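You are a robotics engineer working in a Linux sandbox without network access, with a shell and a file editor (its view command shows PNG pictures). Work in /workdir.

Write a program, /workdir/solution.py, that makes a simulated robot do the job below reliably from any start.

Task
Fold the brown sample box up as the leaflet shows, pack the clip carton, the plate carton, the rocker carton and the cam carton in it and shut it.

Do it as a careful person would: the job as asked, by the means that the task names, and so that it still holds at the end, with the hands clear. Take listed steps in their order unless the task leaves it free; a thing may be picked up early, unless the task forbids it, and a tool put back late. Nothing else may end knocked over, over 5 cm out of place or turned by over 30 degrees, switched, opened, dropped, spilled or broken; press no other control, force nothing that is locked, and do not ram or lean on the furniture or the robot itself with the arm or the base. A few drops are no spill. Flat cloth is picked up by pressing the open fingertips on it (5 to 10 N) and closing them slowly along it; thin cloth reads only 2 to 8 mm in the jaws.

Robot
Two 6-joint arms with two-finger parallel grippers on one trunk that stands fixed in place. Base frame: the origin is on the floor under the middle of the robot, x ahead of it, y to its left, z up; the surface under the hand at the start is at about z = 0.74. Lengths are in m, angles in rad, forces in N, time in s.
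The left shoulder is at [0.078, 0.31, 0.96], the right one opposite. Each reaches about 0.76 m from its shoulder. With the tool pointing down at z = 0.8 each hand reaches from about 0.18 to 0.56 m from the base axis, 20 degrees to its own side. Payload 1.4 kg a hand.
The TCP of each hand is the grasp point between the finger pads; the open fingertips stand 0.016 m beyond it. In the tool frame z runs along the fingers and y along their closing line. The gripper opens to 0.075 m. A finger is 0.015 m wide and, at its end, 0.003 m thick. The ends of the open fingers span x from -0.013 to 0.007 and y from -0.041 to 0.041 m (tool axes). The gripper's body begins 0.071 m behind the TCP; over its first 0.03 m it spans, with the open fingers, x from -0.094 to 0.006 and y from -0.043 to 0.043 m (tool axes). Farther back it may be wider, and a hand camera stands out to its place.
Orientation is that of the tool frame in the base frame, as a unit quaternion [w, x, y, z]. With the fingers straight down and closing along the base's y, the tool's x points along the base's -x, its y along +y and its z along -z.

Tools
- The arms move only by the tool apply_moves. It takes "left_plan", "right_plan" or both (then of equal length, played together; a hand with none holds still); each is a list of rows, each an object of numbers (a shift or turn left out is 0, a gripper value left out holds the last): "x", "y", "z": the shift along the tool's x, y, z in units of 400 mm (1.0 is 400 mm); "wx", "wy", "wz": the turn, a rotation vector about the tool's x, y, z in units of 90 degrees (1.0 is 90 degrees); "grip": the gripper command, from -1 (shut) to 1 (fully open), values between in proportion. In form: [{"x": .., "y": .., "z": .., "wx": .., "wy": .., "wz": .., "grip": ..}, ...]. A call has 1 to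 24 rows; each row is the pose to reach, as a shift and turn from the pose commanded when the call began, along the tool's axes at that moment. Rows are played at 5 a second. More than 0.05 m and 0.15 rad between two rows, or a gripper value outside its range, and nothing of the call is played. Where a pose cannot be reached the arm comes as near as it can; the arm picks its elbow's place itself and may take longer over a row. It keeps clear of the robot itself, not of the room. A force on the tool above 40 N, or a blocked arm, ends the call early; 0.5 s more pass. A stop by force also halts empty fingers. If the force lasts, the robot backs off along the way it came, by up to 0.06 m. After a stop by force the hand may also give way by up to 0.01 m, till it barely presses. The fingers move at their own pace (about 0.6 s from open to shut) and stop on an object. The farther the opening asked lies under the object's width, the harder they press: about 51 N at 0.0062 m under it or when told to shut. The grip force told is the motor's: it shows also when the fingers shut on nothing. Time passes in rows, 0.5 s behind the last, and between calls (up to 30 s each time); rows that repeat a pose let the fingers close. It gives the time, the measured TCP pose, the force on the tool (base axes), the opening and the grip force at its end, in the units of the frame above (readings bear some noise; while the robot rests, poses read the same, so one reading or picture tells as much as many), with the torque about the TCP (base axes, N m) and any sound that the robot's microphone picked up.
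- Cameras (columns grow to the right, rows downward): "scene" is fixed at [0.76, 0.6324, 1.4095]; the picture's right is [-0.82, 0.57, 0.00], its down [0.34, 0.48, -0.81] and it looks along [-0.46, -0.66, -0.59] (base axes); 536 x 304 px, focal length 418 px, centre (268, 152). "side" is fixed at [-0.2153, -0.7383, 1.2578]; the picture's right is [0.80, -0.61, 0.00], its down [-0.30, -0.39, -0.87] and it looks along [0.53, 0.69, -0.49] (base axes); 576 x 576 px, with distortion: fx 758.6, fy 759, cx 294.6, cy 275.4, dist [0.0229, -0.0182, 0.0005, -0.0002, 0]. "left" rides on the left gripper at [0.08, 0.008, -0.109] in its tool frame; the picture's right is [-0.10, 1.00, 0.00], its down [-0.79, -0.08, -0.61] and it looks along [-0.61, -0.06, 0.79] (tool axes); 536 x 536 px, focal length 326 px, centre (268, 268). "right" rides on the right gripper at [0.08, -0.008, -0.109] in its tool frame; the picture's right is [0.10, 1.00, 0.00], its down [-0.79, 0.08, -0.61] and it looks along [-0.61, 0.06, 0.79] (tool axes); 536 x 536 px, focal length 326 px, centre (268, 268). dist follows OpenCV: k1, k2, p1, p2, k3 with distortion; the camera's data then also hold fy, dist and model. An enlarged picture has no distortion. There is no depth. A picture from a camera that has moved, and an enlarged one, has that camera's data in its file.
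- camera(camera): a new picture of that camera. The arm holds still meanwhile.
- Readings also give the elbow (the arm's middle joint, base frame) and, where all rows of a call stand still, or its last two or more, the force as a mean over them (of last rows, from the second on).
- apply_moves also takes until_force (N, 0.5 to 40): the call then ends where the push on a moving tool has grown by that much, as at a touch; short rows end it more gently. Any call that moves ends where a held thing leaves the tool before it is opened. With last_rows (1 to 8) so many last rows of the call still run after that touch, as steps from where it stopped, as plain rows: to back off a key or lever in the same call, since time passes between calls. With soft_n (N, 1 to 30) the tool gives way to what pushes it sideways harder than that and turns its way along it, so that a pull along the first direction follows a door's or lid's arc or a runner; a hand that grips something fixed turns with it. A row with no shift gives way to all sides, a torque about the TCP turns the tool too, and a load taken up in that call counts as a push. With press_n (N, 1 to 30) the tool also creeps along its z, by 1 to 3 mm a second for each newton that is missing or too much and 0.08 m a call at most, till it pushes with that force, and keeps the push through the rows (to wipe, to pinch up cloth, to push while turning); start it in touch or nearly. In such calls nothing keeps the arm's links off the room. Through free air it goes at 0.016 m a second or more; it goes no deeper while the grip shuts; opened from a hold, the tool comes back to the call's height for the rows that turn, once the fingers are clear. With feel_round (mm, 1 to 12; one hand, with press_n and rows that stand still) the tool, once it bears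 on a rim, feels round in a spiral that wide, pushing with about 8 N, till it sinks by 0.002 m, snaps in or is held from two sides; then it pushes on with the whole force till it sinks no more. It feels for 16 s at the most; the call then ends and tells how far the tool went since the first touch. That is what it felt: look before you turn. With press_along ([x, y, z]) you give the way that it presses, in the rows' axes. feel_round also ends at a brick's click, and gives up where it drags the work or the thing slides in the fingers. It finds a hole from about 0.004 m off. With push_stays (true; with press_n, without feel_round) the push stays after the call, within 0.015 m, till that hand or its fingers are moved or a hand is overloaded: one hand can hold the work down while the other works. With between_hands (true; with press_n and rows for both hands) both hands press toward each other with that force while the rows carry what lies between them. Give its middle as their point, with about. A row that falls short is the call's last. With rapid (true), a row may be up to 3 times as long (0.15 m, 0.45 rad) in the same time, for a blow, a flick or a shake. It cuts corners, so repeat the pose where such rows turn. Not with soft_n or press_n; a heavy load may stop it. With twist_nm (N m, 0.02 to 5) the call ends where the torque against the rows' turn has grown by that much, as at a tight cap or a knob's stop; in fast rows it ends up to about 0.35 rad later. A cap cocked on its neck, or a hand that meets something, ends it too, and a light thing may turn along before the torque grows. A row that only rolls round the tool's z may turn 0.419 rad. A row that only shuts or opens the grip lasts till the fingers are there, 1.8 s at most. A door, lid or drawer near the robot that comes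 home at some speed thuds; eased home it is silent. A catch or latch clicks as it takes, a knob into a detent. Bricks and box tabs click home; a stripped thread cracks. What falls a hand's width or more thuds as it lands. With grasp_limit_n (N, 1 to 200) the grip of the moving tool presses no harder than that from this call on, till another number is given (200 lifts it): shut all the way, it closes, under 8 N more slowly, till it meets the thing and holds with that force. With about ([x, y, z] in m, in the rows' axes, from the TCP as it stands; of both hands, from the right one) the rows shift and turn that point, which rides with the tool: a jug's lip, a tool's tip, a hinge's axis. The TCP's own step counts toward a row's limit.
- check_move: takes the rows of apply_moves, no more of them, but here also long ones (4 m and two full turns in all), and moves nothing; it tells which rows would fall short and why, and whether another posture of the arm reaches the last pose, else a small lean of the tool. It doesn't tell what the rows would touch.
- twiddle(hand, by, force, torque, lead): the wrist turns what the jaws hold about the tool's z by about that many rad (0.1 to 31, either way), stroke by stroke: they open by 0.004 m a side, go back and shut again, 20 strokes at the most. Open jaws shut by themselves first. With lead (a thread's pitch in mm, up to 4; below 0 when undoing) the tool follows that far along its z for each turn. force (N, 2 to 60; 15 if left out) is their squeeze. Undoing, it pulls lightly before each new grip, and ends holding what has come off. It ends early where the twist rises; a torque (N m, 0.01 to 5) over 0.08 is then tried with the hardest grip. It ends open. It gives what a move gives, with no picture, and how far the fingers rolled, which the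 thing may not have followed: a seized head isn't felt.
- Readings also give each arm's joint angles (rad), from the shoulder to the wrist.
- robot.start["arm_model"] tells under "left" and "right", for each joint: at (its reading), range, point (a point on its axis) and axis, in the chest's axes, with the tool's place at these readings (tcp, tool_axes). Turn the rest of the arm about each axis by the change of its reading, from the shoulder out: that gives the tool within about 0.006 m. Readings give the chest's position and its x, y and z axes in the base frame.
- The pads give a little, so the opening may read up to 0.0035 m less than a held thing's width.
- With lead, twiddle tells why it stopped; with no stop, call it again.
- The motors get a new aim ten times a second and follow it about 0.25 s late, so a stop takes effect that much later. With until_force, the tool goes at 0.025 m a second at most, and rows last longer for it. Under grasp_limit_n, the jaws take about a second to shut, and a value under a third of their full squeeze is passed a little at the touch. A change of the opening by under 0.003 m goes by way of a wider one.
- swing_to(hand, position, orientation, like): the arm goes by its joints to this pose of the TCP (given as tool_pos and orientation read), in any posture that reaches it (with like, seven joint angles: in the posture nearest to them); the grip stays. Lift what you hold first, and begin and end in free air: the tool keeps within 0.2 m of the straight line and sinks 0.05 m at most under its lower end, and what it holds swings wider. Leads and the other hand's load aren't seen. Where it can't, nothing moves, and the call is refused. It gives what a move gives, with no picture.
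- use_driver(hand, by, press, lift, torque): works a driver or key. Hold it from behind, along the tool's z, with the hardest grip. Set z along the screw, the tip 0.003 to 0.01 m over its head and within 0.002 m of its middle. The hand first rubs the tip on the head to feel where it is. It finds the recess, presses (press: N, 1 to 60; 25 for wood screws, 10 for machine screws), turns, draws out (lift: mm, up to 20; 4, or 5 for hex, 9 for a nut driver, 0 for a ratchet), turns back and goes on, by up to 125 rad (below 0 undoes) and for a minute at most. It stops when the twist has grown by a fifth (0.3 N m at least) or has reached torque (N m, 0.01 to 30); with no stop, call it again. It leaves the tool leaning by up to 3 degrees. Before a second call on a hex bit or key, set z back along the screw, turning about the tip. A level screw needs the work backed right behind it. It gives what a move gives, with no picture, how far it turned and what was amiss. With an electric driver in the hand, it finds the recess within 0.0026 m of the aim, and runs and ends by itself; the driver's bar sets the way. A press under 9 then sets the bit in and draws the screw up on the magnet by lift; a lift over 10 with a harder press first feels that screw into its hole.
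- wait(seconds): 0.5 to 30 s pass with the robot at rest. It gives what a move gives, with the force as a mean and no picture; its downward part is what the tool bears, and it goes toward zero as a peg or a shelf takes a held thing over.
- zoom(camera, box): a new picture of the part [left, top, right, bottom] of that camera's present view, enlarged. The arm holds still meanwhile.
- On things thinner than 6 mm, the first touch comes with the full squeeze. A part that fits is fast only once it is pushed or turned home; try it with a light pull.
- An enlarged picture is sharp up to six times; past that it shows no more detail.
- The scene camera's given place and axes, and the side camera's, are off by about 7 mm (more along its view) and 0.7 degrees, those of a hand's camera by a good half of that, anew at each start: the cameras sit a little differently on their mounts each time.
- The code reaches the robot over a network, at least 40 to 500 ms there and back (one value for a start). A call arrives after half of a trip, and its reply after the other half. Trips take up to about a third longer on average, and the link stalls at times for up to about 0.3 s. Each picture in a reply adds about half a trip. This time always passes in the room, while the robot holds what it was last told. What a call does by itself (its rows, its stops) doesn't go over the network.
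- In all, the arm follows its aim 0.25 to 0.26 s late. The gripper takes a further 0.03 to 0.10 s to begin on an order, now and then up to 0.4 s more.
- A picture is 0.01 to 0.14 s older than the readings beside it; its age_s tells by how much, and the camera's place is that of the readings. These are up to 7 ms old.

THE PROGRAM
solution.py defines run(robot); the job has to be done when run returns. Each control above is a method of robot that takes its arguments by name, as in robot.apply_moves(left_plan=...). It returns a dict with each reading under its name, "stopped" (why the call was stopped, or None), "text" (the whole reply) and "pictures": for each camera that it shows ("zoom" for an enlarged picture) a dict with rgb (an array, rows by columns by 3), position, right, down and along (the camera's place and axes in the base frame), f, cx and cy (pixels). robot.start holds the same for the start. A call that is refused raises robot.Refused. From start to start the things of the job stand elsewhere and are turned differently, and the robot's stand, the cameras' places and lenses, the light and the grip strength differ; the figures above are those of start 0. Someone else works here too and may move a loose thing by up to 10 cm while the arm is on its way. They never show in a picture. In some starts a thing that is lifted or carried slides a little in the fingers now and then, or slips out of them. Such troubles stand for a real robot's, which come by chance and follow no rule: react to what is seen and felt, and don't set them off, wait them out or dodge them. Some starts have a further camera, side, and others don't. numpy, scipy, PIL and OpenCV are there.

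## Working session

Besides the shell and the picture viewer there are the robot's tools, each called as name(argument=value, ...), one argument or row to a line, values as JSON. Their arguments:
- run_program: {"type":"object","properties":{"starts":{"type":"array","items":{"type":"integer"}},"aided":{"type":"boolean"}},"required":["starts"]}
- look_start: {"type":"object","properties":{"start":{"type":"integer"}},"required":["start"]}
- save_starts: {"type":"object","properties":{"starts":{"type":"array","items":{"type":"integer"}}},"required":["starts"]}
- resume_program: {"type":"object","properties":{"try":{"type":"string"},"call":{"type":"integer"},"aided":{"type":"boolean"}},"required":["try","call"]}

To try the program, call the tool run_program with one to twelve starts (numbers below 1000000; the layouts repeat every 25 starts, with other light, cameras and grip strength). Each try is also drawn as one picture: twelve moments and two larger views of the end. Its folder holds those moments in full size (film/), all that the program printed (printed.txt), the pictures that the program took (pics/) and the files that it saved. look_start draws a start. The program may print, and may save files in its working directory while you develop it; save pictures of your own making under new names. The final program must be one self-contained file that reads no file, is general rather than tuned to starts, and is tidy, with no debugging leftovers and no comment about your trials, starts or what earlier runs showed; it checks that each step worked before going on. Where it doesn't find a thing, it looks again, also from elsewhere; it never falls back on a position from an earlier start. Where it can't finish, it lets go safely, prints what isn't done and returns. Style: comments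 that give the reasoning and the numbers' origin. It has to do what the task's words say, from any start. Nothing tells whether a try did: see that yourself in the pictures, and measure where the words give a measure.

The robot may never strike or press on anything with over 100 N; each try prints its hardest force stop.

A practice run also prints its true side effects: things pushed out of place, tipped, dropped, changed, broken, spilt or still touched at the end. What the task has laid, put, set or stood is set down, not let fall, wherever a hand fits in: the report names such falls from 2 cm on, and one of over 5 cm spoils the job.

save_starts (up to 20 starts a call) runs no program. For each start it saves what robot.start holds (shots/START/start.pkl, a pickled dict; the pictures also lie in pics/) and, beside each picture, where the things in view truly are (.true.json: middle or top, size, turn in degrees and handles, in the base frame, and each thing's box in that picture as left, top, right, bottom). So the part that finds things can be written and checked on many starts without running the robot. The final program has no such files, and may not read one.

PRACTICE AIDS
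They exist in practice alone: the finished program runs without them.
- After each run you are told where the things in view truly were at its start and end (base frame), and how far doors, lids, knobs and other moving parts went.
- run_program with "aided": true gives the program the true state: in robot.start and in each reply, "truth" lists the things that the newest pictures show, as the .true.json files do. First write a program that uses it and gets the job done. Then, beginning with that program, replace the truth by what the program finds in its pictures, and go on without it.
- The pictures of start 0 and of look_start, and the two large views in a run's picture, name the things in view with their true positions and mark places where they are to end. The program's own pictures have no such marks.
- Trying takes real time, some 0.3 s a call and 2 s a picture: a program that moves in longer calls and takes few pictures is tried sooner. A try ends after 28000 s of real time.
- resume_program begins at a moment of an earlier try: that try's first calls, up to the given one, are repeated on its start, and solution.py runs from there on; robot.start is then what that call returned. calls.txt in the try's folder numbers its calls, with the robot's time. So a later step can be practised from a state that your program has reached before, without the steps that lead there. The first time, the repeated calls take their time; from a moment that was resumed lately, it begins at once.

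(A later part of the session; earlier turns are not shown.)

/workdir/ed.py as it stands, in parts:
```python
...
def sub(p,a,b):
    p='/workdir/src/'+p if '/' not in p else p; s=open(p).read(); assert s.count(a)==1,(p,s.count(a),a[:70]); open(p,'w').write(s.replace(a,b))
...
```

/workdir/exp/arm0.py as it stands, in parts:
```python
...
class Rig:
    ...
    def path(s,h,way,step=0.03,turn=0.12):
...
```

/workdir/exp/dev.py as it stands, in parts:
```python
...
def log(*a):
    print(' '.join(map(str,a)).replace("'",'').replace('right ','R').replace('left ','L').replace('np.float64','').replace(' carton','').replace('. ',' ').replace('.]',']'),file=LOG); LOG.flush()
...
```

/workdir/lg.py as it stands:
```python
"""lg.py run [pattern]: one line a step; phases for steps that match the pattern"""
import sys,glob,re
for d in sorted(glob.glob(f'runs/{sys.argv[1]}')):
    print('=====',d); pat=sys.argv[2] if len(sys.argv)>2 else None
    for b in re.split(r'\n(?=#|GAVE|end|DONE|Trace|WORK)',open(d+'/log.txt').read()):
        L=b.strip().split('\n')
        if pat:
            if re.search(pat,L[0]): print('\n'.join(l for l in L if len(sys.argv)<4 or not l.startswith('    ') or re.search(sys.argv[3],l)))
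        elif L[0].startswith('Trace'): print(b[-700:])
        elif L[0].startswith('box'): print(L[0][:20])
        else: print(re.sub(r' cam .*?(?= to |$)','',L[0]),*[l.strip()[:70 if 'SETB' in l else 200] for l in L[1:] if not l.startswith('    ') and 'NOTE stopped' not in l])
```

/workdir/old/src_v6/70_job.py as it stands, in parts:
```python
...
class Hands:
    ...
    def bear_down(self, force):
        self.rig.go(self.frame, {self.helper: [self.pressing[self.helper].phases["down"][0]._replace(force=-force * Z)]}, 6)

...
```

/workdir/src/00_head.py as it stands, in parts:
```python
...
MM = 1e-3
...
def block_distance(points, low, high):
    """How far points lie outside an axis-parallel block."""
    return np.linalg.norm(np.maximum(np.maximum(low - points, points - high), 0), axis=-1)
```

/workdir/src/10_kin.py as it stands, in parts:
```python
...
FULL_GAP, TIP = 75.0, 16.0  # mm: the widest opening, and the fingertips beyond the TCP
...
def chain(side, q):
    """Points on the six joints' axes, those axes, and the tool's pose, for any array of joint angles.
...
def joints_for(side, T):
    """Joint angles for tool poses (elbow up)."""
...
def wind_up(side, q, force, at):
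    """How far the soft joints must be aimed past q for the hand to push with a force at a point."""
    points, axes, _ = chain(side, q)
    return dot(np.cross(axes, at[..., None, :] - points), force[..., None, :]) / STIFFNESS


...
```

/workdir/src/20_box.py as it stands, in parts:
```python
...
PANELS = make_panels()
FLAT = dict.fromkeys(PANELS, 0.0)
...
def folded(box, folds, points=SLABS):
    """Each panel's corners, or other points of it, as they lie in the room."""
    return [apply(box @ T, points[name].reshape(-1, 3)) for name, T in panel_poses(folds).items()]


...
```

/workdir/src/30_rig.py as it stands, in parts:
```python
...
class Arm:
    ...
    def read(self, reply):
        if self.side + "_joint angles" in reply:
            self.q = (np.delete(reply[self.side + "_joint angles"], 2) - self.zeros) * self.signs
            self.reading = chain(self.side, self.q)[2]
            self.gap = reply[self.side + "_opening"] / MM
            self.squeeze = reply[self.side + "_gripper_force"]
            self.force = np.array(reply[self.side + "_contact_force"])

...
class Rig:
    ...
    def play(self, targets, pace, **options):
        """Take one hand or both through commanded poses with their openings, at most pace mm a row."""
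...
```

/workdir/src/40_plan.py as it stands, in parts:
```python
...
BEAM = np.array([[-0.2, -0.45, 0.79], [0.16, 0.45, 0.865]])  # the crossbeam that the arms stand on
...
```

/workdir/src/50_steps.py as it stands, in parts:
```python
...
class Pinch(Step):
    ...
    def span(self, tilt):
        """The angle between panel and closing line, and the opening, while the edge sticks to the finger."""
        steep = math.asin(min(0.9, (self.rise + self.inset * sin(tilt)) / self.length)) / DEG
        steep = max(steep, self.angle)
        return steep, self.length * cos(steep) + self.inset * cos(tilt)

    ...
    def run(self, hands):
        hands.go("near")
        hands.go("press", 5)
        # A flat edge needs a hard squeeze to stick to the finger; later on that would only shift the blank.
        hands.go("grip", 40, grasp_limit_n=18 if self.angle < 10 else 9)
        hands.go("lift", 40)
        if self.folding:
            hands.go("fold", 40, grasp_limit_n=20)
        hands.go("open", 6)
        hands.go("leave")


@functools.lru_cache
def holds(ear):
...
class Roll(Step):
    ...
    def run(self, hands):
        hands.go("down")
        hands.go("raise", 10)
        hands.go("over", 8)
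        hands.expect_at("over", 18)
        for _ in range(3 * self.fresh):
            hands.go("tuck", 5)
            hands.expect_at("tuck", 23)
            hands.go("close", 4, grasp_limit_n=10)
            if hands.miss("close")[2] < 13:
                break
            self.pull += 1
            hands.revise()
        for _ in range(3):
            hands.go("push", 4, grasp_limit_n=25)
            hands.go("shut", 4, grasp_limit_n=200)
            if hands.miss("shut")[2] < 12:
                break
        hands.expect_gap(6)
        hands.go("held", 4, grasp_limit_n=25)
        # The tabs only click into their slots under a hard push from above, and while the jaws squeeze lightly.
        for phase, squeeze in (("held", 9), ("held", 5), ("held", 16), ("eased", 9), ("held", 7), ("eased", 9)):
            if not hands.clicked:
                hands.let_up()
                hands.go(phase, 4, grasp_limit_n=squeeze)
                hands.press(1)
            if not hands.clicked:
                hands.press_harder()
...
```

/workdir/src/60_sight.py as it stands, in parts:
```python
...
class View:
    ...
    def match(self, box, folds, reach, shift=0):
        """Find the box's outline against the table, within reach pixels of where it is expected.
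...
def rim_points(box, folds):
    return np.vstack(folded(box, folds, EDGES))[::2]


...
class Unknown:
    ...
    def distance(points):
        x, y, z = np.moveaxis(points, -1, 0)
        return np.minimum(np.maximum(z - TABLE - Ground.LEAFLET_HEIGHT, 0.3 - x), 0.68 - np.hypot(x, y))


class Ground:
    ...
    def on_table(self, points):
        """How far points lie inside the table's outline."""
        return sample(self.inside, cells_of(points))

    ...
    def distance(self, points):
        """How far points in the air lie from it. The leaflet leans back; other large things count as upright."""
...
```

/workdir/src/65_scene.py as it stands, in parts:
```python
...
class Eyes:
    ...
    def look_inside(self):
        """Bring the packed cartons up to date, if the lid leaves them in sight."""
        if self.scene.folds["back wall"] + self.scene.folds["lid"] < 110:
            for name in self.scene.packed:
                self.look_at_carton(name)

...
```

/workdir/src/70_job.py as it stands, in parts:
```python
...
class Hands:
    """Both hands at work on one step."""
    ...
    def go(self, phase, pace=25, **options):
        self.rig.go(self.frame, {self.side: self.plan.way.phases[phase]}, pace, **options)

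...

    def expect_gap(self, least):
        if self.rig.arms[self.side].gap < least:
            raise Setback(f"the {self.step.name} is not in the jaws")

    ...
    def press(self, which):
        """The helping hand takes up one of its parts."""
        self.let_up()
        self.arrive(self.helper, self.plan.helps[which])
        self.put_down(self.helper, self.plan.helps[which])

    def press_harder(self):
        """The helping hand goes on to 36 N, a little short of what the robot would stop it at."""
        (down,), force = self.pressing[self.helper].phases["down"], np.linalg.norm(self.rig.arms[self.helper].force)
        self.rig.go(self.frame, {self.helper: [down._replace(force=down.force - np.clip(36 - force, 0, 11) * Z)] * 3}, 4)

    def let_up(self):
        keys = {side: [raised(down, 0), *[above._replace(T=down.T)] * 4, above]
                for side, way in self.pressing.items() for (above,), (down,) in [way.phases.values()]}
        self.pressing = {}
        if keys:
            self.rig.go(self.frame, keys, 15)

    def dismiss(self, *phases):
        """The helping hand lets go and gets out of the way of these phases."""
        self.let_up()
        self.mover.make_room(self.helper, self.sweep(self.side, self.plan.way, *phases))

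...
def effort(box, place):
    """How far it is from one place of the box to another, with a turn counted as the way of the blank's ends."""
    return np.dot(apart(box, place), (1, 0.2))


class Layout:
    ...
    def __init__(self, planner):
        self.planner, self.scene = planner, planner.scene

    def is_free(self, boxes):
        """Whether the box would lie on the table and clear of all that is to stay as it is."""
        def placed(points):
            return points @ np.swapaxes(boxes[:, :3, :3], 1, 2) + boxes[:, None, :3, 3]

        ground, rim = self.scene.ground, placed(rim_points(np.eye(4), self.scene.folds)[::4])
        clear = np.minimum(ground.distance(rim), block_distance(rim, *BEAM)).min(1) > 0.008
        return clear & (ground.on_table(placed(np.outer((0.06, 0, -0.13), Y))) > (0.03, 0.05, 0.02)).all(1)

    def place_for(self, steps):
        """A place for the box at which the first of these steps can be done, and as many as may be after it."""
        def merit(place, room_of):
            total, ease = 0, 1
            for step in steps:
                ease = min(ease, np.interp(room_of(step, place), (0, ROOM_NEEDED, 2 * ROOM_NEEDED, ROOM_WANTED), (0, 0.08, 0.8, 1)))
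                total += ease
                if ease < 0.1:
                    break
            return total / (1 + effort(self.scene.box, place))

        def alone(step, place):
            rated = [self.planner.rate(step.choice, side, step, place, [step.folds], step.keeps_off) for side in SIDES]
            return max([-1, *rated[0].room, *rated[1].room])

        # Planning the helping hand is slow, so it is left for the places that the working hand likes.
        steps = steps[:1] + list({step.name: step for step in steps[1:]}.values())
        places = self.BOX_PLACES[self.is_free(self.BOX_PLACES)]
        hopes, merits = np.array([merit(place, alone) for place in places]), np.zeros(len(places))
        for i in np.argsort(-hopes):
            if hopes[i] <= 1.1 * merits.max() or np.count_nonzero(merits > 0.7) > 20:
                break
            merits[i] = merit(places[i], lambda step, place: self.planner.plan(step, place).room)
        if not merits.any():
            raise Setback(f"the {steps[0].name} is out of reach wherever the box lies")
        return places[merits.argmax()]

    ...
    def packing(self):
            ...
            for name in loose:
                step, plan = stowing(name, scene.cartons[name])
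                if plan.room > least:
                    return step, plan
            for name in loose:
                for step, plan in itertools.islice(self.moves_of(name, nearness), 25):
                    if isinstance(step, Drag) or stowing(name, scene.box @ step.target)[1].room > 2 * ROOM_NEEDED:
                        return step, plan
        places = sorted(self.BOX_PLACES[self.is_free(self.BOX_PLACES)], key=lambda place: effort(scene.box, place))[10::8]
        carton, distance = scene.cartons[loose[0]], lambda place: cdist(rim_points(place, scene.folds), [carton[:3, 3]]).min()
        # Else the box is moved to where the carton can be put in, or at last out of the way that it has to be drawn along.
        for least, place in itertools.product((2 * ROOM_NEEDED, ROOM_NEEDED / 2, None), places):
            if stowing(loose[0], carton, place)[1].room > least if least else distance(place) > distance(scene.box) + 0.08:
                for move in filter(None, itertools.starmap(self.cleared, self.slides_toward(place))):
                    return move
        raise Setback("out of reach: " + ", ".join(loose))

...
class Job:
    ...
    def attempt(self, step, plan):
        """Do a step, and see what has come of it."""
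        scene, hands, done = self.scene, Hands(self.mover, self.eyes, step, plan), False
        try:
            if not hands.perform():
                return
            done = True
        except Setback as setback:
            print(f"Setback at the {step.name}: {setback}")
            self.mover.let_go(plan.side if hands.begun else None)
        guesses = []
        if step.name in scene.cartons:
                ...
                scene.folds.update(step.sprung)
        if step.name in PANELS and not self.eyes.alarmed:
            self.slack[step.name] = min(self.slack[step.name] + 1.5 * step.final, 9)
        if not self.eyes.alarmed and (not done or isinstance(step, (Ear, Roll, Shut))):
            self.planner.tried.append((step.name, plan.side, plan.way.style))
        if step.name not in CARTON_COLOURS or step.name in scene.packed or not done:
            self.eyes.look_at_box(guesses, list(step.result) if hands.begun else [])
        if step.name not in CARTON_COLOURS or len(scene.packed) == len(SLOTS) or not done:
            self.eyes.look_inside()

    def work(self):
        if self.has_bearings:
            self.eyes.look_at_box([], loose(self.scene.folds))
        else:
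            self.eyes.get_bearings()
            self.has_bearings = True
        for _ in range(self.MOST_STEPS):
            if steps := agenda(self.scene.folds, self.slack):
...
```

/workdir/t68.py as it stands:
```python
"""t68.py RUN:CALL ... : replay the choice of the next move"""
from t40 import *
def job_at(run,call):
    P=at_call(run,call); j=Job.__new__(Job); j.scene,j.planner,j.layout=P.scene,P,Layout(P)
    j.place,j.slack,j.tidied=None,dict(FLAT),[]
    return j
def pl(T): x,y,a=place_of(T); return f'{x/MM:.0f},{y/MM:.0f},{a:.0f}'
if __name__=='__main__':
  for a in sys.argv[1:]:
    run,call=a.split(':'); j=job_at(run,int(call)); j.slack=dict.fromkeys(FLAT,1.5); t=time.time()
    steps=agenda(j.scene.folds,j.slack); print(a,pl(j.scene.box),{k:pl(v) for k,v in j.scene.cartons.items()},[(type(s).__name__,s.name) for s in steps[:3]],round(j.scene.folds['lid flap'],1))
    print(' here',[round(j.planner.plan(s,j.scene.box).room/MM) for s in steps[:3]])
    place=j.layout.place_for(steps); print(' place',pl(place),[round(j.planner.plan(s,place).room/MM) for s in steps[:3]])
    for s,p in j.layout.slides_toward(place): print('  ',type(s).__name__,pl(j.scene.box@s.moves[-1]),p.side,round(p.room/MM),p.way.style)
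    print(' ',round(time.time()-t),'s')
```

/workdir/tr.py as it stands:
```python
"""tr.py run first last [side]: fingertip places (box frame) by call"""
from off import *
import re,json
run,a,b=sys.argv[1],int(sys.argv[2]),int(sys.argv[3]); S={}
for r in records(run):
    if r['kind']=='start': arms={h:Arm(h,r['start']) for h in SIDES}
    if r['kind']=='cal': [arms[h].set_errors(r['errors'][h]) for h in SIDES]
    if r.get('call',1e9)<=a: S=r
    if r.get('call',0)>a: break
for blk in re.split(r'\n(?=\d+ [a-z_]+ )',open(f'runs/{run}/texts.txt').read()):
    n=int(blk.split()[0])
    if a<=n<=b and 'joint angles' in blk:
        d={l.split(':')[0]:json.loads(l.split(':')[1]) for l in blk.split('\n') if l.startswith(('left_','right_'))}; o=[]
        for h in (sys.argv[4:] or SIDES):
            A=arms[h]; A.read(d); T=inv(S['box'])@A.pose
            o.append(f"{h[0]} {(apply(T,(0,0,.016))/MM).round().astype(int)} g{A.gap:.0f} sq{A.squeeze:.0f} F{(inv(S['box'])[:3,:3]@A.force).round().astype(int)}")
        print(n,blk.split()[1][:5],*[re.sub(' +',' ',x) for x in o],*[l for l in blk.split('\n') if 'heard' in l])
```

```bash
cd /workdir && python3 tr.py 076_start237 436 444 | cut -c1-200; python3 tr.py 076_start237 456 464 | cut -c1-200; ls runs/076_start237 runs/076_start237/film | head -30; grep -n 'BEAM' src/*.py | head -3 | cut -c1-200; sed -n '/^class Ground/,/^def find_carton/p' src/60_sight.py | head -90
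```

```text
436 apply r [-128 -449 200] g40 sq0 F[-1 0 -1] l [82 26 26] g2 sq26 F[0 1 1]
437 apply r [-128 -449 200] g40 sq0 F[-1 1 -1] l [ 25 -111 31] g3 sq27 F[ 6 -6 0]
438 apply r [-128 -449 200] g40 sq0 F[ 0 0 -1] l [ 21 -111 37] g3 sq28 F[ 9 -7 -2]
439 apply r [-128 -449 200] g40 sq0 F[-2 0 -1] l [ 18 -105 43] g3 sq28 F[10 -5 0]
440 apply r [-128 -449 200] g40 sq0 F[-1 -1 -1] l [ 15 -104 50] g3 sq27 F[11 -4 1]
441 apply r [-128 -449 200] g40 sq0 F[ 0 0 -1] l [ 26 -115 30] g2 sq26 F[-1 3 0]
442 apply r [-128 -449 200] g40 sq0 F[0 0 0] l [ 15 -101 80] g32 sq0 F[1 1 0]
443 swing r [-128 -449 200] g40 sq0 F[0 1 0] l [ -7 160 204] g32 sq0 F[ 3 -2 1]
444 swing r [ -55 -109 176] g40 sq0 F[-1 0 -1] l [ -6 161 205] g32 sq0 F[ 1 -1 0]
456 apply r [ 80 -26 26] g2 sq26 F[0 0 1] l [-114 -57 208] g32 sq0 F[1 0 1]
457 apply r [ 74 -32 30] g2 sq26 F[5 0 3] l [-114 -57 208] g32 sq0 F[0 1 0]
458 apply r [ 71 -34 32] g3 sq26 F[7 6 5] l [-114 -57 208] g32 sq0 F[1 0 1]
459 apply r [ 63 -33 35] g3 sq27 F[8 6 4] l [-114 -57 208] g32 sq0 F[ 1 0 -1]
460 apply r [ 58 -34 38] g3 sq28 F[10 7 6] l [-114 -57 208] g32 sq0 F[0 0 0]
461 apply r [ 68 -26 28] g2 sq26 F[ 1 -4 1] l [-114 -57 208] g32 sq0 F[1 1 0]
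462 apply r [ 62 -33 81] g32 sq0 F[ 0 -1 0] l [-114 -57 207] g32 sq0 F[0 1 0]
463 swing r [ 241 -182 199] g32 sq0 F[2 3 1] l [-114 -57 208] g32 sq0 F[1 0 1]
464 swing r [ 241 -183 200] g32 sq0 F[0 2 1] l [-114 -57 208] g32 sq0 F[1 0 1]
runs/076_start237:
calls.txt
film
film.png
log.txt
pics
printed.txt
shots.pkl
solution.py
texts.txt

runs/076_start237/film:
00_0s.png
01_36s.png
02_62s.png
03_98s.png
04_149s.png
05_212s.png
06_268s.png
07_375s.png
08_464s.png
09_638s.png
10_762s.png
11_879s.png
src/40_plan.py:3:BEAM = np.array([[-0.2, -0.45, 0.79], [0.16, 0.45, 0.865]])  # the crossbeam that the arms stand on
src/40_plan.py:78:        room = np.minimum.reduce([own, stand, block_distance(hand, *BEAM), self.scene.ground.distance(hand)]) - r
src/40_plan.py:99:                 block_distance(aimed, *BEAM) - RADII - 0.005,
class Ground:
    """The table's outline, the things on it that are to stay as they are, and the wall behind it."""

    LEAFLET_HEIGHT, LEAFLET_LEAN, CLUTTER_HEIGHT = 0.27, 33, 0.035

    def __init__(self, views, box, own_things):
        share, seen = from_above(views, lambda view: view.table)
        table = ndimage.binary_opening(share > 0.25, iterations=2)
        own = distance_to(footprint(own_things)) <= 0.02
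        outline = footprint([CELLS[table & max(patches_of(table | own, 1), key=np.count_nonzero)]])
        self.inside = distance_to(~outline) - distance_to(outline)
        foreign = (self.inside > 0.015) & seen & ~own
        clutter = foreign & (share < 0.3)
        large = sorted(patches_of(clutter, 400), key=lambda patch: cdist(CELLS[patch], [box[:2, 3]]).min())
        # Small shiny things mirror the table's colour, and show by their edges alone.
        plain, _ = from_above(views, lambda view: cv2.dilate(view.ridges, np.ones((3, 3))) < 0, 0.005)
        small = foreign & (plain < 0.4) & (distance_to(sum(large, np.zeros_like(table))) > 0.03)
        clutter = sum(patches_of(small, 5), clutter)
        self.to_clutter, self.to_tall = distance_to(clutter), distance_to(sum(large[1:], np.zeros_like(table)))
        self.leaflets = [self.foot_of(CELLS[patch], box) for patch in large[:1]]
        # The wall runs along that edge of the table which lies behind the leaflet.
        behind = bearing(self.leaflets[0][0][:, 0]) if large else 0
        self.to_wall = heading(behind + wrap(cv2.minAreaRect(np.float32(CELLS[outline]))[2] - behind, 90))
        self.wall = (CELLS[outline] @ self.to_wall[:2]).max()

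    @staticmethod
    def foot_of(cells, box):
        """The frame and the length of the leaflet's foot: its longest straight border that faces the box."""
        feet = []
        for angle in range(-90, 90):
            behind, along = ((cells - box[:2, 3]) @ heading(a)[:2] for a in (angle, angle + 90))
            border = along[behind < behind.min() + 0.02]
            middle = (behind.min(), (border.min() + border.max()) / 2, 0)
            feet.append((len(border) * (behind.min() > 0), on_table(*box[:2, 3], angle) @ pose(p=middle), np.ptp(border)))
        return max(feet, key=lambda foot: foot[0])[1:]

    def on_table(self, points):
        """How far points lie inside the table's outline."""
        return sample(self.inside, cells_of(points))

    def clearance(self, points):
        """How far points on the table lie from all that stands on it."""
        return sample(self.to_clutter, cells_of(points))

    def distance(self, points):
        """How far points in the air lie from it. The leaflet leans back; other large things count as upright."""
        height = points[..., 2] - TABLE
        distance = np.minimum.reduce([np.maximum(self.clearance(points), height - self.CLUTTER_HEIGHT),
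                                      np.maximum(sample(self.to_tall, cells_of(points)), height - self.LEAFLET_HEIGHT),
                                      self.wall - 0.01 - points @ self.to_wall])
        for foot, length in self.leaflets:
            x, y, _ = np.moveaxis(apply(inv(foot), points), -1, 0)
            before = height * sin(self.LEAFLET_LEAN) - x * cos(self.LEAFLET_LEAN)
            beside, above = abs(y) - length / 2 - 0.01, height - self.LEAFLET_HEIGHT
            distance = np.minimum(distance, np.maximum.reduce([before, beside, above]))
        return distance


# ---------------------------------------------------------------- the cartons

CARTON_COLOURS = {
    "clip carton": lambda warm, green: (warm > 1.25) & (green > 0.22),  # yellow
    "plate carton": lambda warm, green: (warm < -0.27) & (green < 0.08),  # blue
    "rocker carton": lambda warm, green: (warm > 0.9) & (green < -0.28),  # red
    "cam carton": lambda warm, green: (warm < 0.5) & (green > 0.17),  # green
}


def climb(score, start, steps, rounds):
    """The numbers near a start that score best, by ever finer steps along each."""
    best, value = np.array(start, float), score(start)
    for fineness in 0.5 ** np.arange(rounds).repeat(2):
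        for step in np.vstack([np.diag(steps), -np.diag(steps)]) * fineness:
            while (better := score(best + step)) > value:
                best, value = best + step, better
    return best, value


def hulls_of(mask):
    """The convex hulls of a mask's patches, with those that nearly touch taken as one."""
    labels, hulls = ndimage.label(ndimage.maximum_filter(mask, 5))[0] * mask, np.zeros(mask.shape, np.uint8)
    for i in np.flatnonzero(np.bincount(labels.ravel())[1:] > 20) + 1:
        fill(hulls, np.argwhere(labels == i)[:, ::-1])
    return hulls


def fit_carton(views, name, near, panels, posture):
    """How well a carton of this colour matches the views near a point (1 at best), and its pose. The panels may hide a part."""
    def corners(place, swollen=1):
        return [apply(on_table(*place), apply(posture, CARTON_CORNERS) * swollen)]
```

View /workdir/runs/076_start237/film.png

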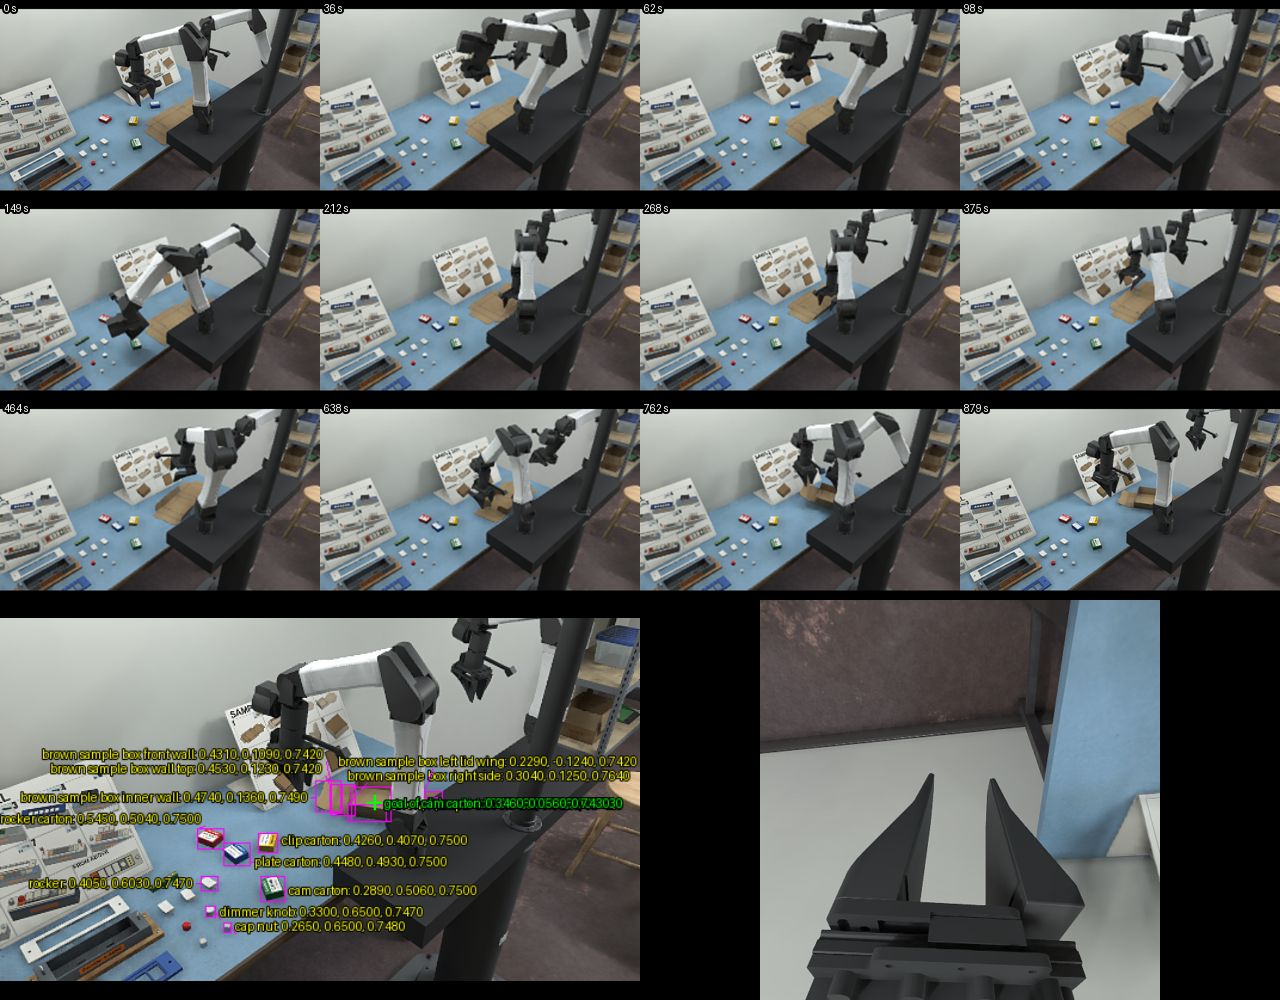

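```bash
cd /workdir && python3 - <<'E'
from t68 import *
for c in (450,469,506,543):
    j=job_at('076_start237',c); r=rim_points(j.scene.box,j.scene.folds)
    i=np.argsort(np.linalg.norm(r[:,:2],axis=1))[:3]; print(c,pl(j.scene.box),(r[i,:2]/MM).round().tolist(),np.linalg.norm(r[i[0],:2]).round(3),(r[r[:,0].argmin()]/MM).round())
for p in folded(j.scene.box,j.scene.folds):
    if p[:,0].min()<0.2: print((p[:len(p)//2,:2]/MM).round().tolist())
# nearest approach in all recent runs
import re
best=[]
for d in glob.glob('runs/0[67]*'):
    for m in re.finditer(r'=> (-?\d+),(-?\d+),(-?\d+) \{',''.join(b for b in re.split(r'\n(?=#)',open(d+'/log.txt').read()) if re.match(r'#\d+ (Shift|Slide|Pinch|Ear|Roll)',b) and 'back wall' not in b)) if os.path.exists(d+'/log.txt') else []:
        r=rim_points(on_table(int(m[1])*MM,int(m[2])*MM,int(m[3])),FLAT); i=np.linalg.norm(r[:,:2],axis=1).argmin(); best.append((np.linalg.norm(r[i,:2]).round(3),d[5:],m[0],(r[i,:2]/MM).round().tolist()))
seen=set()
for b in sorted(best):
    if b[1] not in seen: print(b); seen.add(b[1])
    if len(seen)>9: break
E
ls shots | head -30; ls shots/12/pics 2>/dev/null
```

```text
450 349,50,-57 [[86.0, 5.0], [86.0, 5.0], [88.0, -0.0]] 0.087 [ 68. -71. 740.]
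469 348,58,-57 [[66.0, -55.0], [66.0, -55.0], [70.0, -51.0]] 0.086 [ 66. -59. 740.]
506 348,55,-58 [[65.0, -56.0], [65.0, -56.0], [69.0, -51.0]] 0.086 [ 65. -60. 740.]
543 348,55,-58 [[65.0, -55.0], [65.0, -55.0], [69.0, -51.0]] 0.085 [ 65. -60. 740.]
[[162.0, -147.0], [283.0, -71.0], [207.0, 52.0], [85.0, -24.0]]
[[123.0, -152.0], [160.0, -142.0], [88.0, -28.0], [63.0, -57.0]]
[[168.0, -143.0], [200.0, -167.0], [263.0, -127.0], [270.0, -114.0], [278.0, -100.0], [280.0, -91.0], [281.0, -82.0], [278.0, -74.0]]
[[201.0, 48.0], [195.0, 55.0], [187.0, 58.0], [178.0, 59.0], [162.0, 59.0], [147.0, 58.0], [84.0, 19.0], [92.0, -20.0]]
(np.float64(0.084), '070_start191', '=> 350,24,-63 {', [84.0, 8.0])
(np.float64(0.085), '076_start237', '=> 348,55,-58 {', [65.0, -55.0])
(np.float64(0.088), '069_start166', '=> 351,-30,-68 {', [85.0, -23.0])
(np.float64(0.09), '073_start218', '=> 327,-80,-69 {', [63.0, -64.0])
(np.float64(0.111), '073_start219', '=> 346,-43,-59 {', [83.0, -73.0])
(np.float64(0.143), '073_start222', '=> 284,-2,-23 {', [134.0, -50.0])
(np.float64(0.15), '068_start125', '=> 302,5,30 {', [143.0, 44.0])
(np.float64(0.15), '068_start137', '=> 261,75,14 {', [146.0, 36.0])
(np.float64(0.151), '074_start223', '=> 297,-121,30 {', [136.0, -65.0])
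(np.float64(0.157), '073_start203', '=> 351,-119,-63 {', [87.0, -131.0])
0
1
10
11
12
13
14
15
16
17
18
19
2
20
21
22
23
24
3
4
5
6
7
8
9
000_left.json
000_left.png
000_left.true.json
000_right.json
000_right.png
000_right.true.json
000_scene.json
000_scene.png
000_scene.true.json
000_side.json
000_side.png
000_side.true.json
```

View /workdir/start0/pics/000_scene.png

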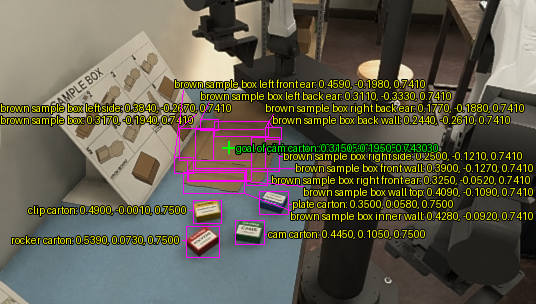

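```bash
cd /workdir && python3 lg.py 076_start235 'Rlid wing' 'near|press|grip' | cut -c1-150 | head -36; python3 tr.py 076_start235 726 731 | cut -c1-200; awk '/^728 /,/^730 /' runs/076_start235/texts.txt | grep -v '^left\|^chest' | cut -c1-200; python3 lg.py 076_start237 'Pinch (Rside|inner)' 'press|grip|lift' | cut -c1-150 | sed -n 16,45p
```

```text
===== runs/076_start235
#721 Pinch Rlid wing r34 cam -90 lean 2>-180 x-79 | 
    near: err 2,3,3 gap 75/75 sq 0 F -1,0,1 
    press: err -3,0,-4 gap 75/75 sq 0 F 0,-1,19 
  NOTE stopped in row 2 (Rhand): the force on the tool passed its limit at 40 N (the readings are from after the stop); the commanded pose is now the 
  SETBACK grip stopped in row 2 (Rhand): the force on the tool passed its limit at 40 N (the reading
  => 480,61,-39 {}
#739 Pinch Rlid wing r21 cam -90 lean 8>-106 x-79 | 
    near: err 0,1,4 gap 75/75 sq 0 F 0,-2,2 
    press: err -3,-3,-3 gap 75/75 sq 0 F 0,-1,20 
  NOTE stopped in row 3 (Rhand): the force on the tool passed its limit at 40 N (the readings are from after the stop); the commanded pose is now the 
  SETBACK grip stopped in row 3 (Rhand): the force on the tool passed its limit at 40 N (the reading
  => 481,61,-39 {}
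#757 Pinch Rlid wing r38 cam -90 lean 2>-180 x-79 | 
    near: err -1,2,4 gap 75/75 sq 0 F 0,0,1 
    press: err -4,-1,-3 gap 75/75 sq 0 F 0,1,20 
  NOTE stopped in row 2 (Rhand): the force on the tool passed its limit at 40 N (the readings are from after the stop); the commanded pose is now the 
  SETBACK grip stopped in row 2 (Rhand): the force on the tool passed its limit at 40 N (the reading
  => 481,62,-39 {}
#775 Pinch Rlid wing r24 cam -90 lean 8>-106 x-79 | 
    near: err 0,3,2 gap 75/75 sq 0 F 0,0,1 
    press: err -3,-2,-4 gap 75/75 sq 1 F 0,-1,20 
  NOTE stopped in row 2 (Rhand): the force on the tool passed its limit at 40 N (the readings are from after the stop); the commanded pose is now the 
  SETBACK grip stopped in row 2 (Rhand): the force on the tool passed its limit at 40 N (the reading
  => 480,62,-39 {}
#793 Pinch Rlid wing r37 cam -90 lean 2>-180 x-79 | 
    near: err 0,2,0 gap 75/75 sq 0 F -1,1,3 
    press: err -2,0,-3 gap 75/75 sq 0 F 1,1,20 
    grip: err -1,0,-4 gap 67/68 sq 17 F -3,-3,20 
  => 481,62,-38 {Rlid wing: 21}
#811 Pinch Rlid wing r48 cam -90 lean 0>-180 x-74 | 
    near: err 1,0,3 gap 75/75 sq 0 F 0,1,2 
    press: err -2,1,-4 gap 75/75 sq 0 F 0,1,20 
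    grip: err -1,1,-4 gap 68/70 sq 10 F -2,0,19 
  => 486,62,-36 {Rlid wing: 32}
#829 Pinch Rlid wing r25 cam -90 lean 16>-90 x-71 | 
726 apply r [ -77 -202 17] g75 sq0 F[-1 0 1] l [-243 52 198] g24 sq0 F[1 1 1]
727 apply r [ -82 -205 -2] g75 sq0 F[ 0 -1 19] l [-243 52 198] g24 sq0 F[0 0 1]
728 apply r [ -79 -207 0] g72 sq0 F[0 1 1] l [-243 51 198] g24 sq0 F[ 0 -1 0]
729 apply r [ -79 -205 0] g71 sq0 F[0 4 1] l [-243 51 198] g24 sq0 F[ 0 -1 0]
730 apply r [ -79 -206 0] g75 sq0 F[ 0 -1 2] l [-243 51 198] g24 sq0 F[0 0 0]
731 apply r [ -78 -208 103] g75 sq0 F[-1 -1 -2] l [-243 51 198] g24 sq0 F[ 0 -1 -1]
728 apply_moves time: 1308.8
right_tool_pos: [0.2883, -0.0498, 0.7603]
right_orientation: [0.009, -0.445, 0.895, -0.035]
right_contact_force: [0.2, 0.7, 0.6]
right_wrist_torque: [-0.03, 0.01, 0.0]
right_opening: 0.0716
right_gripper_force: 0.1
right_joint angles: [0.874, 0.707, 0.0, 1.799, 0.648, 1.642, -0.049]
right_elbow: [0.1827, -0.153, 1.1611]
right joints allow a turn about the tool's z of: [2.094, -2.094]
stops so far: 4, the hardest at 40 N
stopped in row 2 (right hand): the force on the tool passed its limit at 40 N (the readings are from after the stop); the commanded pose is now the measured one
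729 apply_moves time: 1310.3
right_tool_pos: [0.2886, -0.048, 0.7599]
right_orientation: [0.011, -0.444, 0.895, -0.03]
right_contact_force: [2.3, 2.7, 1.3]
right_mean force: [-0.73, -1.09, 0.59]
right_wrist_torque: [-0.08, -0.02, -0.03]
right_opening: 0.0713
right_gripper_force: 0.5
right_joint angles: [0.873, 0.705, 0.0, 1.801, 0.639, 1.635, -0.051]
right_elbow: [0.183, -0.1541, 1.1611]
right joints allow a turn about the tool's z of: [2.094, -2.094]
stops so far: 4, the hardest at 40 N
730 apply_moves time: 1311.2
  => 381,124,4 {Rside: 66}
#177 Pinch Rside l46 cam 90 lean 0>-180 x-63 | 
    press: err 0,-1,0 gap 74/75 sq 0 F 0,1,21 
    grip: err 5,0,0 gap 59/70 sq 0 F -4,2,20 
  NOTE stopped in row 6 (Lhand): the force on the tool passed its limit at 40 N (the readings are from after the stop); the commanded pose is now the 
  SETBACK lift stopped in row 6 (Lhand): the force on the tool passed its limit at 40 N (the readings
  => 404,127,4 {}
#194 Pinch Rside l49 cam 90 lean 8>90 x-62 | 
    press: err -3,-1,-1 gap 75/75 sq 0 F -1,1,22 
    grip: err 4,0,0 gap 59/70 sq 0 F -2,-2,19 
    lift: err 11,-2,-4 gap 44/63 sq 0 F -2,1,19 
  => 403,129,4 {Rside: 78}
#395 Pinch inner wall l46 cam 180 lean 2>90 x0 | 
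    press: err 1,2,0 gap 75/75 sq 0 F -3,0,22 
    grip: err 1,1,1 gap 72/70 sq 13 F -1,4,21 
  NOTE stopped in row 6 (Lhand): the force on the tool passed its limit at 40 N (the readings are from after the stop); the commanded pose is now the 
  SETBACK lift stopped in row 6 (Lhand): the force on the tool passed its limit at 40 N (the readings
  => 363,108,11 {wall top: 11}
#413 Pinch inner wall l34 cam 180 lean 8>-180 x5 | 
    press: err 0,2,0 gap 75/75 sq 0 F 0,-1,22 
    grip: err 1,0,1 gap 71/70 sq 12 F -1,3,22 
    lift: err 2,1,-3 gap 52/64 sq 2 F -1,3,18 
  => 364,96,11 {wall top: 16} TRUE {wall top: 11}
```

```bash
cd /workdir && cp -r src old/src_v10 && cat > e_tmp.py <<'E'
from ed import *
span('src/50_steps.py','''        hands.expect_gap(6)
        hands.go("held", 4, grasp_limit_n=25)''','''        hands.go("leave")


def lid_point''','''        hands.expect_gap(6, 22)
        # The tabs only click into their slots under some 35 N from above, and while the jaws squeeze lightly.
        for squeeze in (9, 5, 14, 7):
            if hands.clicked:
                break
            hands.let_up()
            for limit in (25, squeeze):
                hands.go("held", 4, grasp_limit_n=limit)
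            hands.press(1)
            for side, force in ((hands.side, 12), (hands.helper, 36)):
                if not hands.clicked:
                    hands.bear_down(side, force)
            hands.go("eased", 5)
        hands.dismiss("open", "leave")
        hands.go("open", 6, grasp_limit_n=25)
''')
sub('src/50_steps.py','''        hands.go("down")
        hands.go("raise", 10)''','''        hands.go("down", grasp_limit_n=25)
        hands.go("raise", 10)''')
span('src/70_job.py','''    def press_harder(self):''','''    def let_up(self):''','''    def bear_down(self, side, force):
        """A hand goes on from where it is until it pushes down with this force. If the robot stops it first, that is as good."""
        arm = self.rig.arms[side]
        lead = wind_up(side, arm.q, -np.clip(force - arm.force[2], 0, 14) * Z, arm.reading[:3, 3])
        with contextlib.suppress(Setback):
            self.rig.play({side: [(chain(side, joints_for(side, arm.command) + lead)[2], arm.grip)] * 2}, 7)

''')
sub('src/70_job.py','''    def expect_gap(self, least):
        if self.rig.arms[self.side].gap < least:''','''    def expect_gap(self, least, most=FULL_GAP):
        if not least <= self.rig.arms[self.side].gap <= most:''')
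sub('src/70_job.py','''        clear = np.minimum(ground.distance(rim), block_distance(rim, *BEAM)).min(1) > 0.008
''','''        to_robot = np.minimum(block_distance(rim, *BEAM), np.hypot(rim[..., 0], rim[..., 1]) - COLUMN_RADIUS)
        clear = np.minimum(ground.distance(rim), to_robot).min(1) > 0.008
''')
sub('src/40_plan.py','''  # the crossbeam that the arms stand on
''','''  # the crossbeam that the arms stand on
COLUMN_RADIUS = 0.085  # of the column under it
''')
sub('src/70_job.py','''        self.planner, self.scene = planner, planner.scene

''','''        self.planner, self.scene = planner, planner.scene
        self.barred = []  # places that the box would not go to

''')
sub('src/70_job.py','''        places = self.BOX_PLACES[self.is_free(self.BOX_PLACES)]
        hopes''','''        places = self.free_places()
        hopes''')
sub('src/70_job.py','''sorted(self.BOX_PLACES[self.is_free(self.BOX_PLACES)], key''','''sorted(self.free_places(), key''')
span('src/70_job.py','''    def is_free(self, boxes):''','''        ground, rim =''','''    def free_places(self):
        """The places at which the box would lie on the table and clear of all that is to stay as it is."""
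        def placed(points):
            return points @ np.swapaxes(boxes[:, :3, :3], 1, 2) + boxes[:, None, :3, 3]

        boxes = np.array([box for box in self.BOX_PLACES if all(effort(box, place) > 0.025 for place in self.barred)])
''')
sub('src/70_job.py','''        return clear & (ground.on_table(placed(np.outer((0.06, 0, -0.13), Y))) > (0.03, 0.05, 0.02)).all(1)''',
'''        return boxes[clear & (ground.on_table(placed(np.outer((0.06, 0, -0.13), Y))) > (0.03, 0.05, 0.02)).all(1)]''')
sub('src/70_job.py','''        scene, hands, done = self.scene, Hands(self.mover, self.eyes, step, plan), False
''','''        scene, before, hands, done = self.scene, self.scene.box, Hands(self.mover, self.eyes, step, plan), False
''')
sub('src/70_job.py','''            self.eyes.look_inside()

    def work''','''            self.eyes.look_inside()
        if step.name not in PANELS:
            # The noise of a look must not reopen a fold that has passed.
            scene.folds.update({name: angle for name, angle in step.folds.items() if abs(angle - scene.folds[name]) < 3})
        if step.name == "box" and done and effort(before, scene.box) < effort(*step.moves) / 4:
            self.layout.barred.append(before @ step.moves[-1])
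            self.place = None

    def work''')
E
python3 e_tmp.py; cat ed.py | head -20; grep -n 'is_free\|expect_gap' src/*.py exp/*.py t23.py | grep -v state.py | cut -c1-160; sed -n '/^class Scene/,$p' src/65_scene.py
```

```text
"""small edit helpers"""
def sub(p,a,b):
    p='/workdir/src/'+p if '/' not in p else p; s=open(p).read(); assert s.count(a)==1,(p,s.count(a),a[:70]); open(p,'w').write(s.replace(a,b))
def span(p,a,z,b):
    """replace from a up to (not including) z; z=None: to the end"""
    p='/workdir/src/'+p if '/' not in p else p; s=open(p).read(); assert s.count(a)==1,(p,s.count(a),a[:70]); i=s.index(a); j=len(s) if z is None else s.index(z,i+1); open(p,'w').write(s[:i]+b+s[j:])
src/50_steps.py:263:        hands.expect_gap(6, 22)
src/50_steps.py:475:        hands.expect_gap(CARTON[1] - 5)
src/50_steps.py:489:        hands.expect_gap(CARTON[1] - 5)
src/70_job.py:114:    def expect_gap(self, least, most=FULL_GAP):
class Scene:
    """What is known of the things on the table."""

    def __init__(self):
        self.ground, self.box, self.folds, self.cartons = Unknown, on_table(0.4, 0, 0), dict(FLAT), {}

    @property
    def packed(self):
        """The cartons that lie in the box, with their poses in its frame."""
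        local = {name: inv(self.box) @ carton for name, carton in self.cartons.items()}
        return {name: T for name, T in local.items() if is_locked(self.folds) and lies_inside(T)}

    @property
    def slots(self):
        """A place in the box for each carton, so that those which are packed lie nearest to theirs."""
        packed, slots = self.packed, [pose(p=np.array((*slot, CARD)) * MM) for slot in SLOTS]
        return min((dict(zip(CARTON_COLOURS, order)) for order in itertools.permutations(slots)),
                   key=lambda places: sum(apart(places[name], carton)[0] for name, carton in packed.items()))

    @property
    def missing(self):
        return [name for name in CARTON_COLOURS if name not in self.cartons]

    @property
    def panels(self):
        return folded(self.box, self.folds)

    @property
    def shape(self):
        return Shape(numbers_of(self.box, self.folds))

    def move_box(self, box):
        self.cartons.update({name: box @ T for name, T in self.packed.items()})
        self.box = box


class Eyes:
    """Takes the hands' cameras to where they see best, and keeps the scene up to date."""

    def __init__(self, mover):
        self.mover, self.arms, self.scene = mover, mover.arms, mover.scene
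        self.lookouts = {side: lookouts(arm) for side, arm in self.arms.items()}
        self.alarmed = False

    def picture(self, side):
        self.mover.rig.call("wait", seconds=0.5)  # a swing ends before the arm is at rest, and pictures are up to 0.14 s old
        picture = self.mover.rig.call("camera", camera=side)["pictures"][side]
        return View(self.arms[side], self.arms[OTHER[side]], picture)

    def in_sight(self, side, points):
        """For each lookout: which points it has in the clear part of its picture, and where its camera is."""
        arm = self.arms[side]
        cameras = arm.camera_pose(self.lookouts[side])
        pixels, depths = arm.project(cameras, points)
        aside, row = abs(pixels[..., 0] - arm.centre[0]), pixels[..., 1]
        steep = unit(cameras[:, None, :3, 3] - points)[..., 2] > 0.5
        return (depths > 0.1) & (aside < 255) & (row > 12) & (row < FINGERTIP_ROW + aside / 4) & steep, cameras[:, :3, 3]

    def look_from(self, side, merits, target=None):
        """A view from the best lookout that the arm can get to."""
        postures = self.lookouts[side][np.argsort(-merits)[:1500]]
        postures = postures[self.mover.planner.free_room(side, postures, FULL_GAP, alone=True) > 0.025]
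        for q in postures[:20]:
            try:
                needed = balls(side, np.linspace(self.arms[side].q, q, 5)[1:], FULL_GAP)
                if target is not None:
                    needed = np.vstack([needed, needed[-1:] + 0.7 * (target - needed[-1, 0])])
                self.mover.make_room(OTHER[side], needed)
                self.mover.swing(side, q)
                return self.picture(side)
            except Setback:
                self.mover.let_go()
        raise Setback(f"the {side} camera can't get a view")

    def survey(self):
        """Views that together cover all within reach."""
        spots = np.array([(x, y, TABLE) for x in np.arange(0.2, 0.9, 0.05) for y in np.arange(-0.7, 0.75, 0.05)])
        spots = spots[np.hypot(spots[:, 0], np.maximum(abs(spots[:, 1]) - 0.25, 0)) < 0.87]
        views, wanted = [], np.ones(len(spots))
        for side in SIDES * 3:
            self.mover.rig.set_grip(side, 4)
            sight = self.in_sight(side, spots)[0]
            views.append(self.look_from(side, sight @ wanted))
            wanted *= 1 - 0.8 * sample(views[-1].free, views[-1].pixels(spots))
        return views

    def align(self, views, matches):
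        """Take the newest views into the calibration, first roughly and then ever more finely."""
        scene, new = self.scene, views[len(matches):]
        for reach in (24, 12, 5, 3):
            shifts = [view.offset(scene.panels, 80) if reach == 24 else 0 for view in new]
            found = [view.match(scene.box, FLAT, reach, shift) for view, shift in zip(new, shifts)]
            scene.box = calibrate(self.arms, views, matches + found, scene.box, reach / 6)
        matches += found

    def calibrating_views(self):
        """Find the blank, and learn the arms' errors from many views of it."""
        scene, views, matches = self.scene, self.survey(), []
        scene.box, share = find_box(views, FLAT, range(-180, 180, 6))
        if share < 0.3:
            raise Setback("the blank is not in sight")
        self.align(views, matches)
        scene.ground = Ground(views, scene.box, scene.panels)
        rim = np.vstack(scene.panels)[::3]
        for side in SIDES:
            sight, places = self.in_sight(side, rim[rim[:, 0] > 0.17])
            good = np.minimum(sight.mean(1), 0.6) * 20 - 10 * np.maximum(places[:, 2] - TABLE - 0.3, 0)
            for _ in range(10):
                # The less a posture is like the earlier ones, the more it tells.
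                novelty = cdist(self.lookouts[side], [view.q for view in views if view.arm.side == side], "seuclidean",
                                V=self.lookouts[side].var(0)).min(1)
                views.append(self.look_from(side, good + novelty))
                self.align(views, matches)
        scene.box = calibrate(self.arms, views, [view.match(scene.box, FLAT, 3) for view in views], scene.box, 0.5)
        if sum(scene.shape.doubt(view) > 0.2 for view in views) > 1:
            raise Setback("the views of the blank disagree; it may have been moved")
        return views

    def get_bearings(self):
        scene = self.scene
        for arm in self.arms.values():
            arm.set_errors(USUAL_ERRORS)
        views = self.calibrating_views()
        scene.cartons = {name: carton for name in CARTON_COLOURS if (carton := find_carton(views, name, scene.panels)) is not None}
        for name in scene.missing:
            self.search_for(name)
        own_things = scene.panels + [apply(carton, 1.4 * CARTON_CORNERS) for carton in scene.cartons.values()]
        scene.ground = Ground(views, scene.box, own_things)

    def views_of(self, points, most, steepness=2):
        """Ever more views of some points, each from another direction; steepness is the worth of one from straight above."""
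        middle, views = points.mean(0), []
        sights = {side: self.in_sight(side, points) for side in SIDES}
        while len(views) < most:
            merits = {}
            for side, (sight, places) in sights.items():
                directions, earlier = unit(places - middle), [-Z] + [unit(view.camera[:3, 3] - middle) for view in views]
                novelty = np.minimum(cdist(directions, earlier).min(1), 0.7)
                effort = 8 * np.linalg.norm(places - middle, axis=1) + 0.2 * abs(self.lookouts[side] - self.arms[side].q).max(1)
                merits[side] = 10 * sight.mean(1) + 4 * novelty + steepness * directions[:, 2] - effort
            side = max(SIDES, key=lambda side: merits[side].max())
            views.append(self.look_from(side, merits[side], middle))
            yield views

    def look_at_box(self, guesses, unsure):
        """Look from ever more sides until the box's place and the angles of the unsure panels are known."""
        scene = self.scene
        corners = dict(zip(PANELS, scene.shape.placed(SLABS)))
        points = np.vstack([own[::4] for own in corners.values()] + [corners[name] for name in unsure[:1] * 4])
        guesses = [numbers_of(scene.box, scene.folds), *guesses]
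        enough = np.r_[0.0012, 0.0012, 0.5, [2.5 if name in unsure[:1] else np.inf for name in PANELS]]
        for views in itertools.islice(self.views_of(points[points[:, 0] > BEAM[1, 0]], 5), 1, None):
            numbers, spread = fit_shape(views, guesses, unsure)
            shape = Shape(numbers)
            doubt = np.mean([shape.doubt(view) for view in views])
            if doubt < 0.08 and (spread < enough).all():
                break
            if doubt > 0.08:
                guesses += [numbers, numbers_of(find_box(views, shape.folds, numbers[2] + np.arange(-60, 61, 6))[0], shape.folds)]
                unsure = list(dict.fromkeys(unsure + loose(shape.folds)))
        if doubt > 0.25 or spread[:2].max() > 0.004:
            scene.move_box(find_box(self.survey(), scene.folds, range(-180, 180, 6))[0])
            raise Setback("the box doesn't look as it should")
        scene.move_box(shape.box)
        scene.folds = shape.folds
        self.note_cartons(views)

    def note_cartons(self, views):
        """Bring up to date the loose cartons that these views show, and forget those whose places are bare."""
        cartons = self.scene.cartons
        for name in cartons.keys() - self.scene.packed.keys():
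            found, spot = find_carton(views, name, self.scene.panels, cartons[name]), apply(cartons[name], CARTON_CORNERS * (0.6, 0.6, 1))
            if found is not None:
                cartons[name] = found
            elif any(view.sees(spot).all() and sample(np.float32(view.table), view.pixels(spot)).mean() > 0.6 for view in views):
                self.look_at_carton(name)

    def look_inside(self):
        """Bring the packed cartons up to date, if the lid leaves them in sight."""
        if self.scene.folds["back wall"] + self.scene.folds["lid"] < 110:
            for name in self.scene.packed:
                self.look_at_carton(name)

    def look_at_carton(self, name, *other_places):
        """Look for a carton where it should be, then at the other places, then everywhere."""
        scene = self.scene
        for near in (scene.cartons[name], *other_places):
            for views in self.views_of(apply(near, CARTON_CORNERS * (3, 4, 1)), 3, 20 if name in scene.packed else 2):
                if (found := find_carton(views[-1:], name, scene.panels, near)) is not None:
                    scene.cartons[name] = found
                    if name in scene.packed:
                        # Measured from the box in the same view, its place is free of the arm's error.
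                        scene.cartons[name] = scene.box @ inv(self.shape_in(views[-1]).box) @ found
                    return
        del scene.cartons[name]
        self.search_for(name)

    def search_for(self, name):
        """Look over the whole table, and closer at whatever has a carton's colour."""
        for spot in spots_of(self.survey(), name)[:4]:
            near = on_table(*spot, 0)
            for views in self.views_of(apply(near, CARTON_CORNERS * (3, 4, 1)), 2):
                if (found := find_carton(views, name, self.scene.panels, near)) is not None:
                    self.scene.cartons[name] = found
                    return

    def shape_in(self, view):
        """The box, folded about as is known, at the place where one view shows it."""
        folds = self.scene.folds
        give = [4 if name in loose(folds) else 0.01 for name in PANELS]
        return Shape(refine([view], numbers_of(self.scene.box, folds), np.r_[0.008, 0.008, 2, give], (14, 6, 3))[0])

    def box_from(self, view):
        """Where the box lies for a hand that is just above its work. It has to be about where it was seen before."""
        shape = self.shape_in(view)
        alarmed = apart(shape.box, self.scene.box)[0] > 0.011 or shape.doubt(view) > 0.15
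        # A second alarm right after the box was looked at again is this one view's fault.
        self.alarmed = alarmed and not self.alarmed
        if self.alarmed:
            raise Setback("the box has been moved")
        return self.scene.box if alarmed else shape.box

    def confirm(self, side, name):
        """Look at a carton from just above, and tell whether it lies near enough to where it was for the plan to hold."""
        scene = self.scene
        carton, found = scene.cartons[name], find_carton([self.picture(side)], name, scene.panels, scene.cartons[name])
        if found is None:
            raise Setback(f"the {name} is gone")
        scene.cartons[name] = min(found, found @ pose(rot(Z * math.pi)), key=lambda T: apart(carton, T)[1])
        self.alarmed = np.greater(apart(carton, scene.cartons[name]), np.multiply((0.012, 12 * DEG), 1 + self.alarmed)).any()
        return not self.alarmed
```

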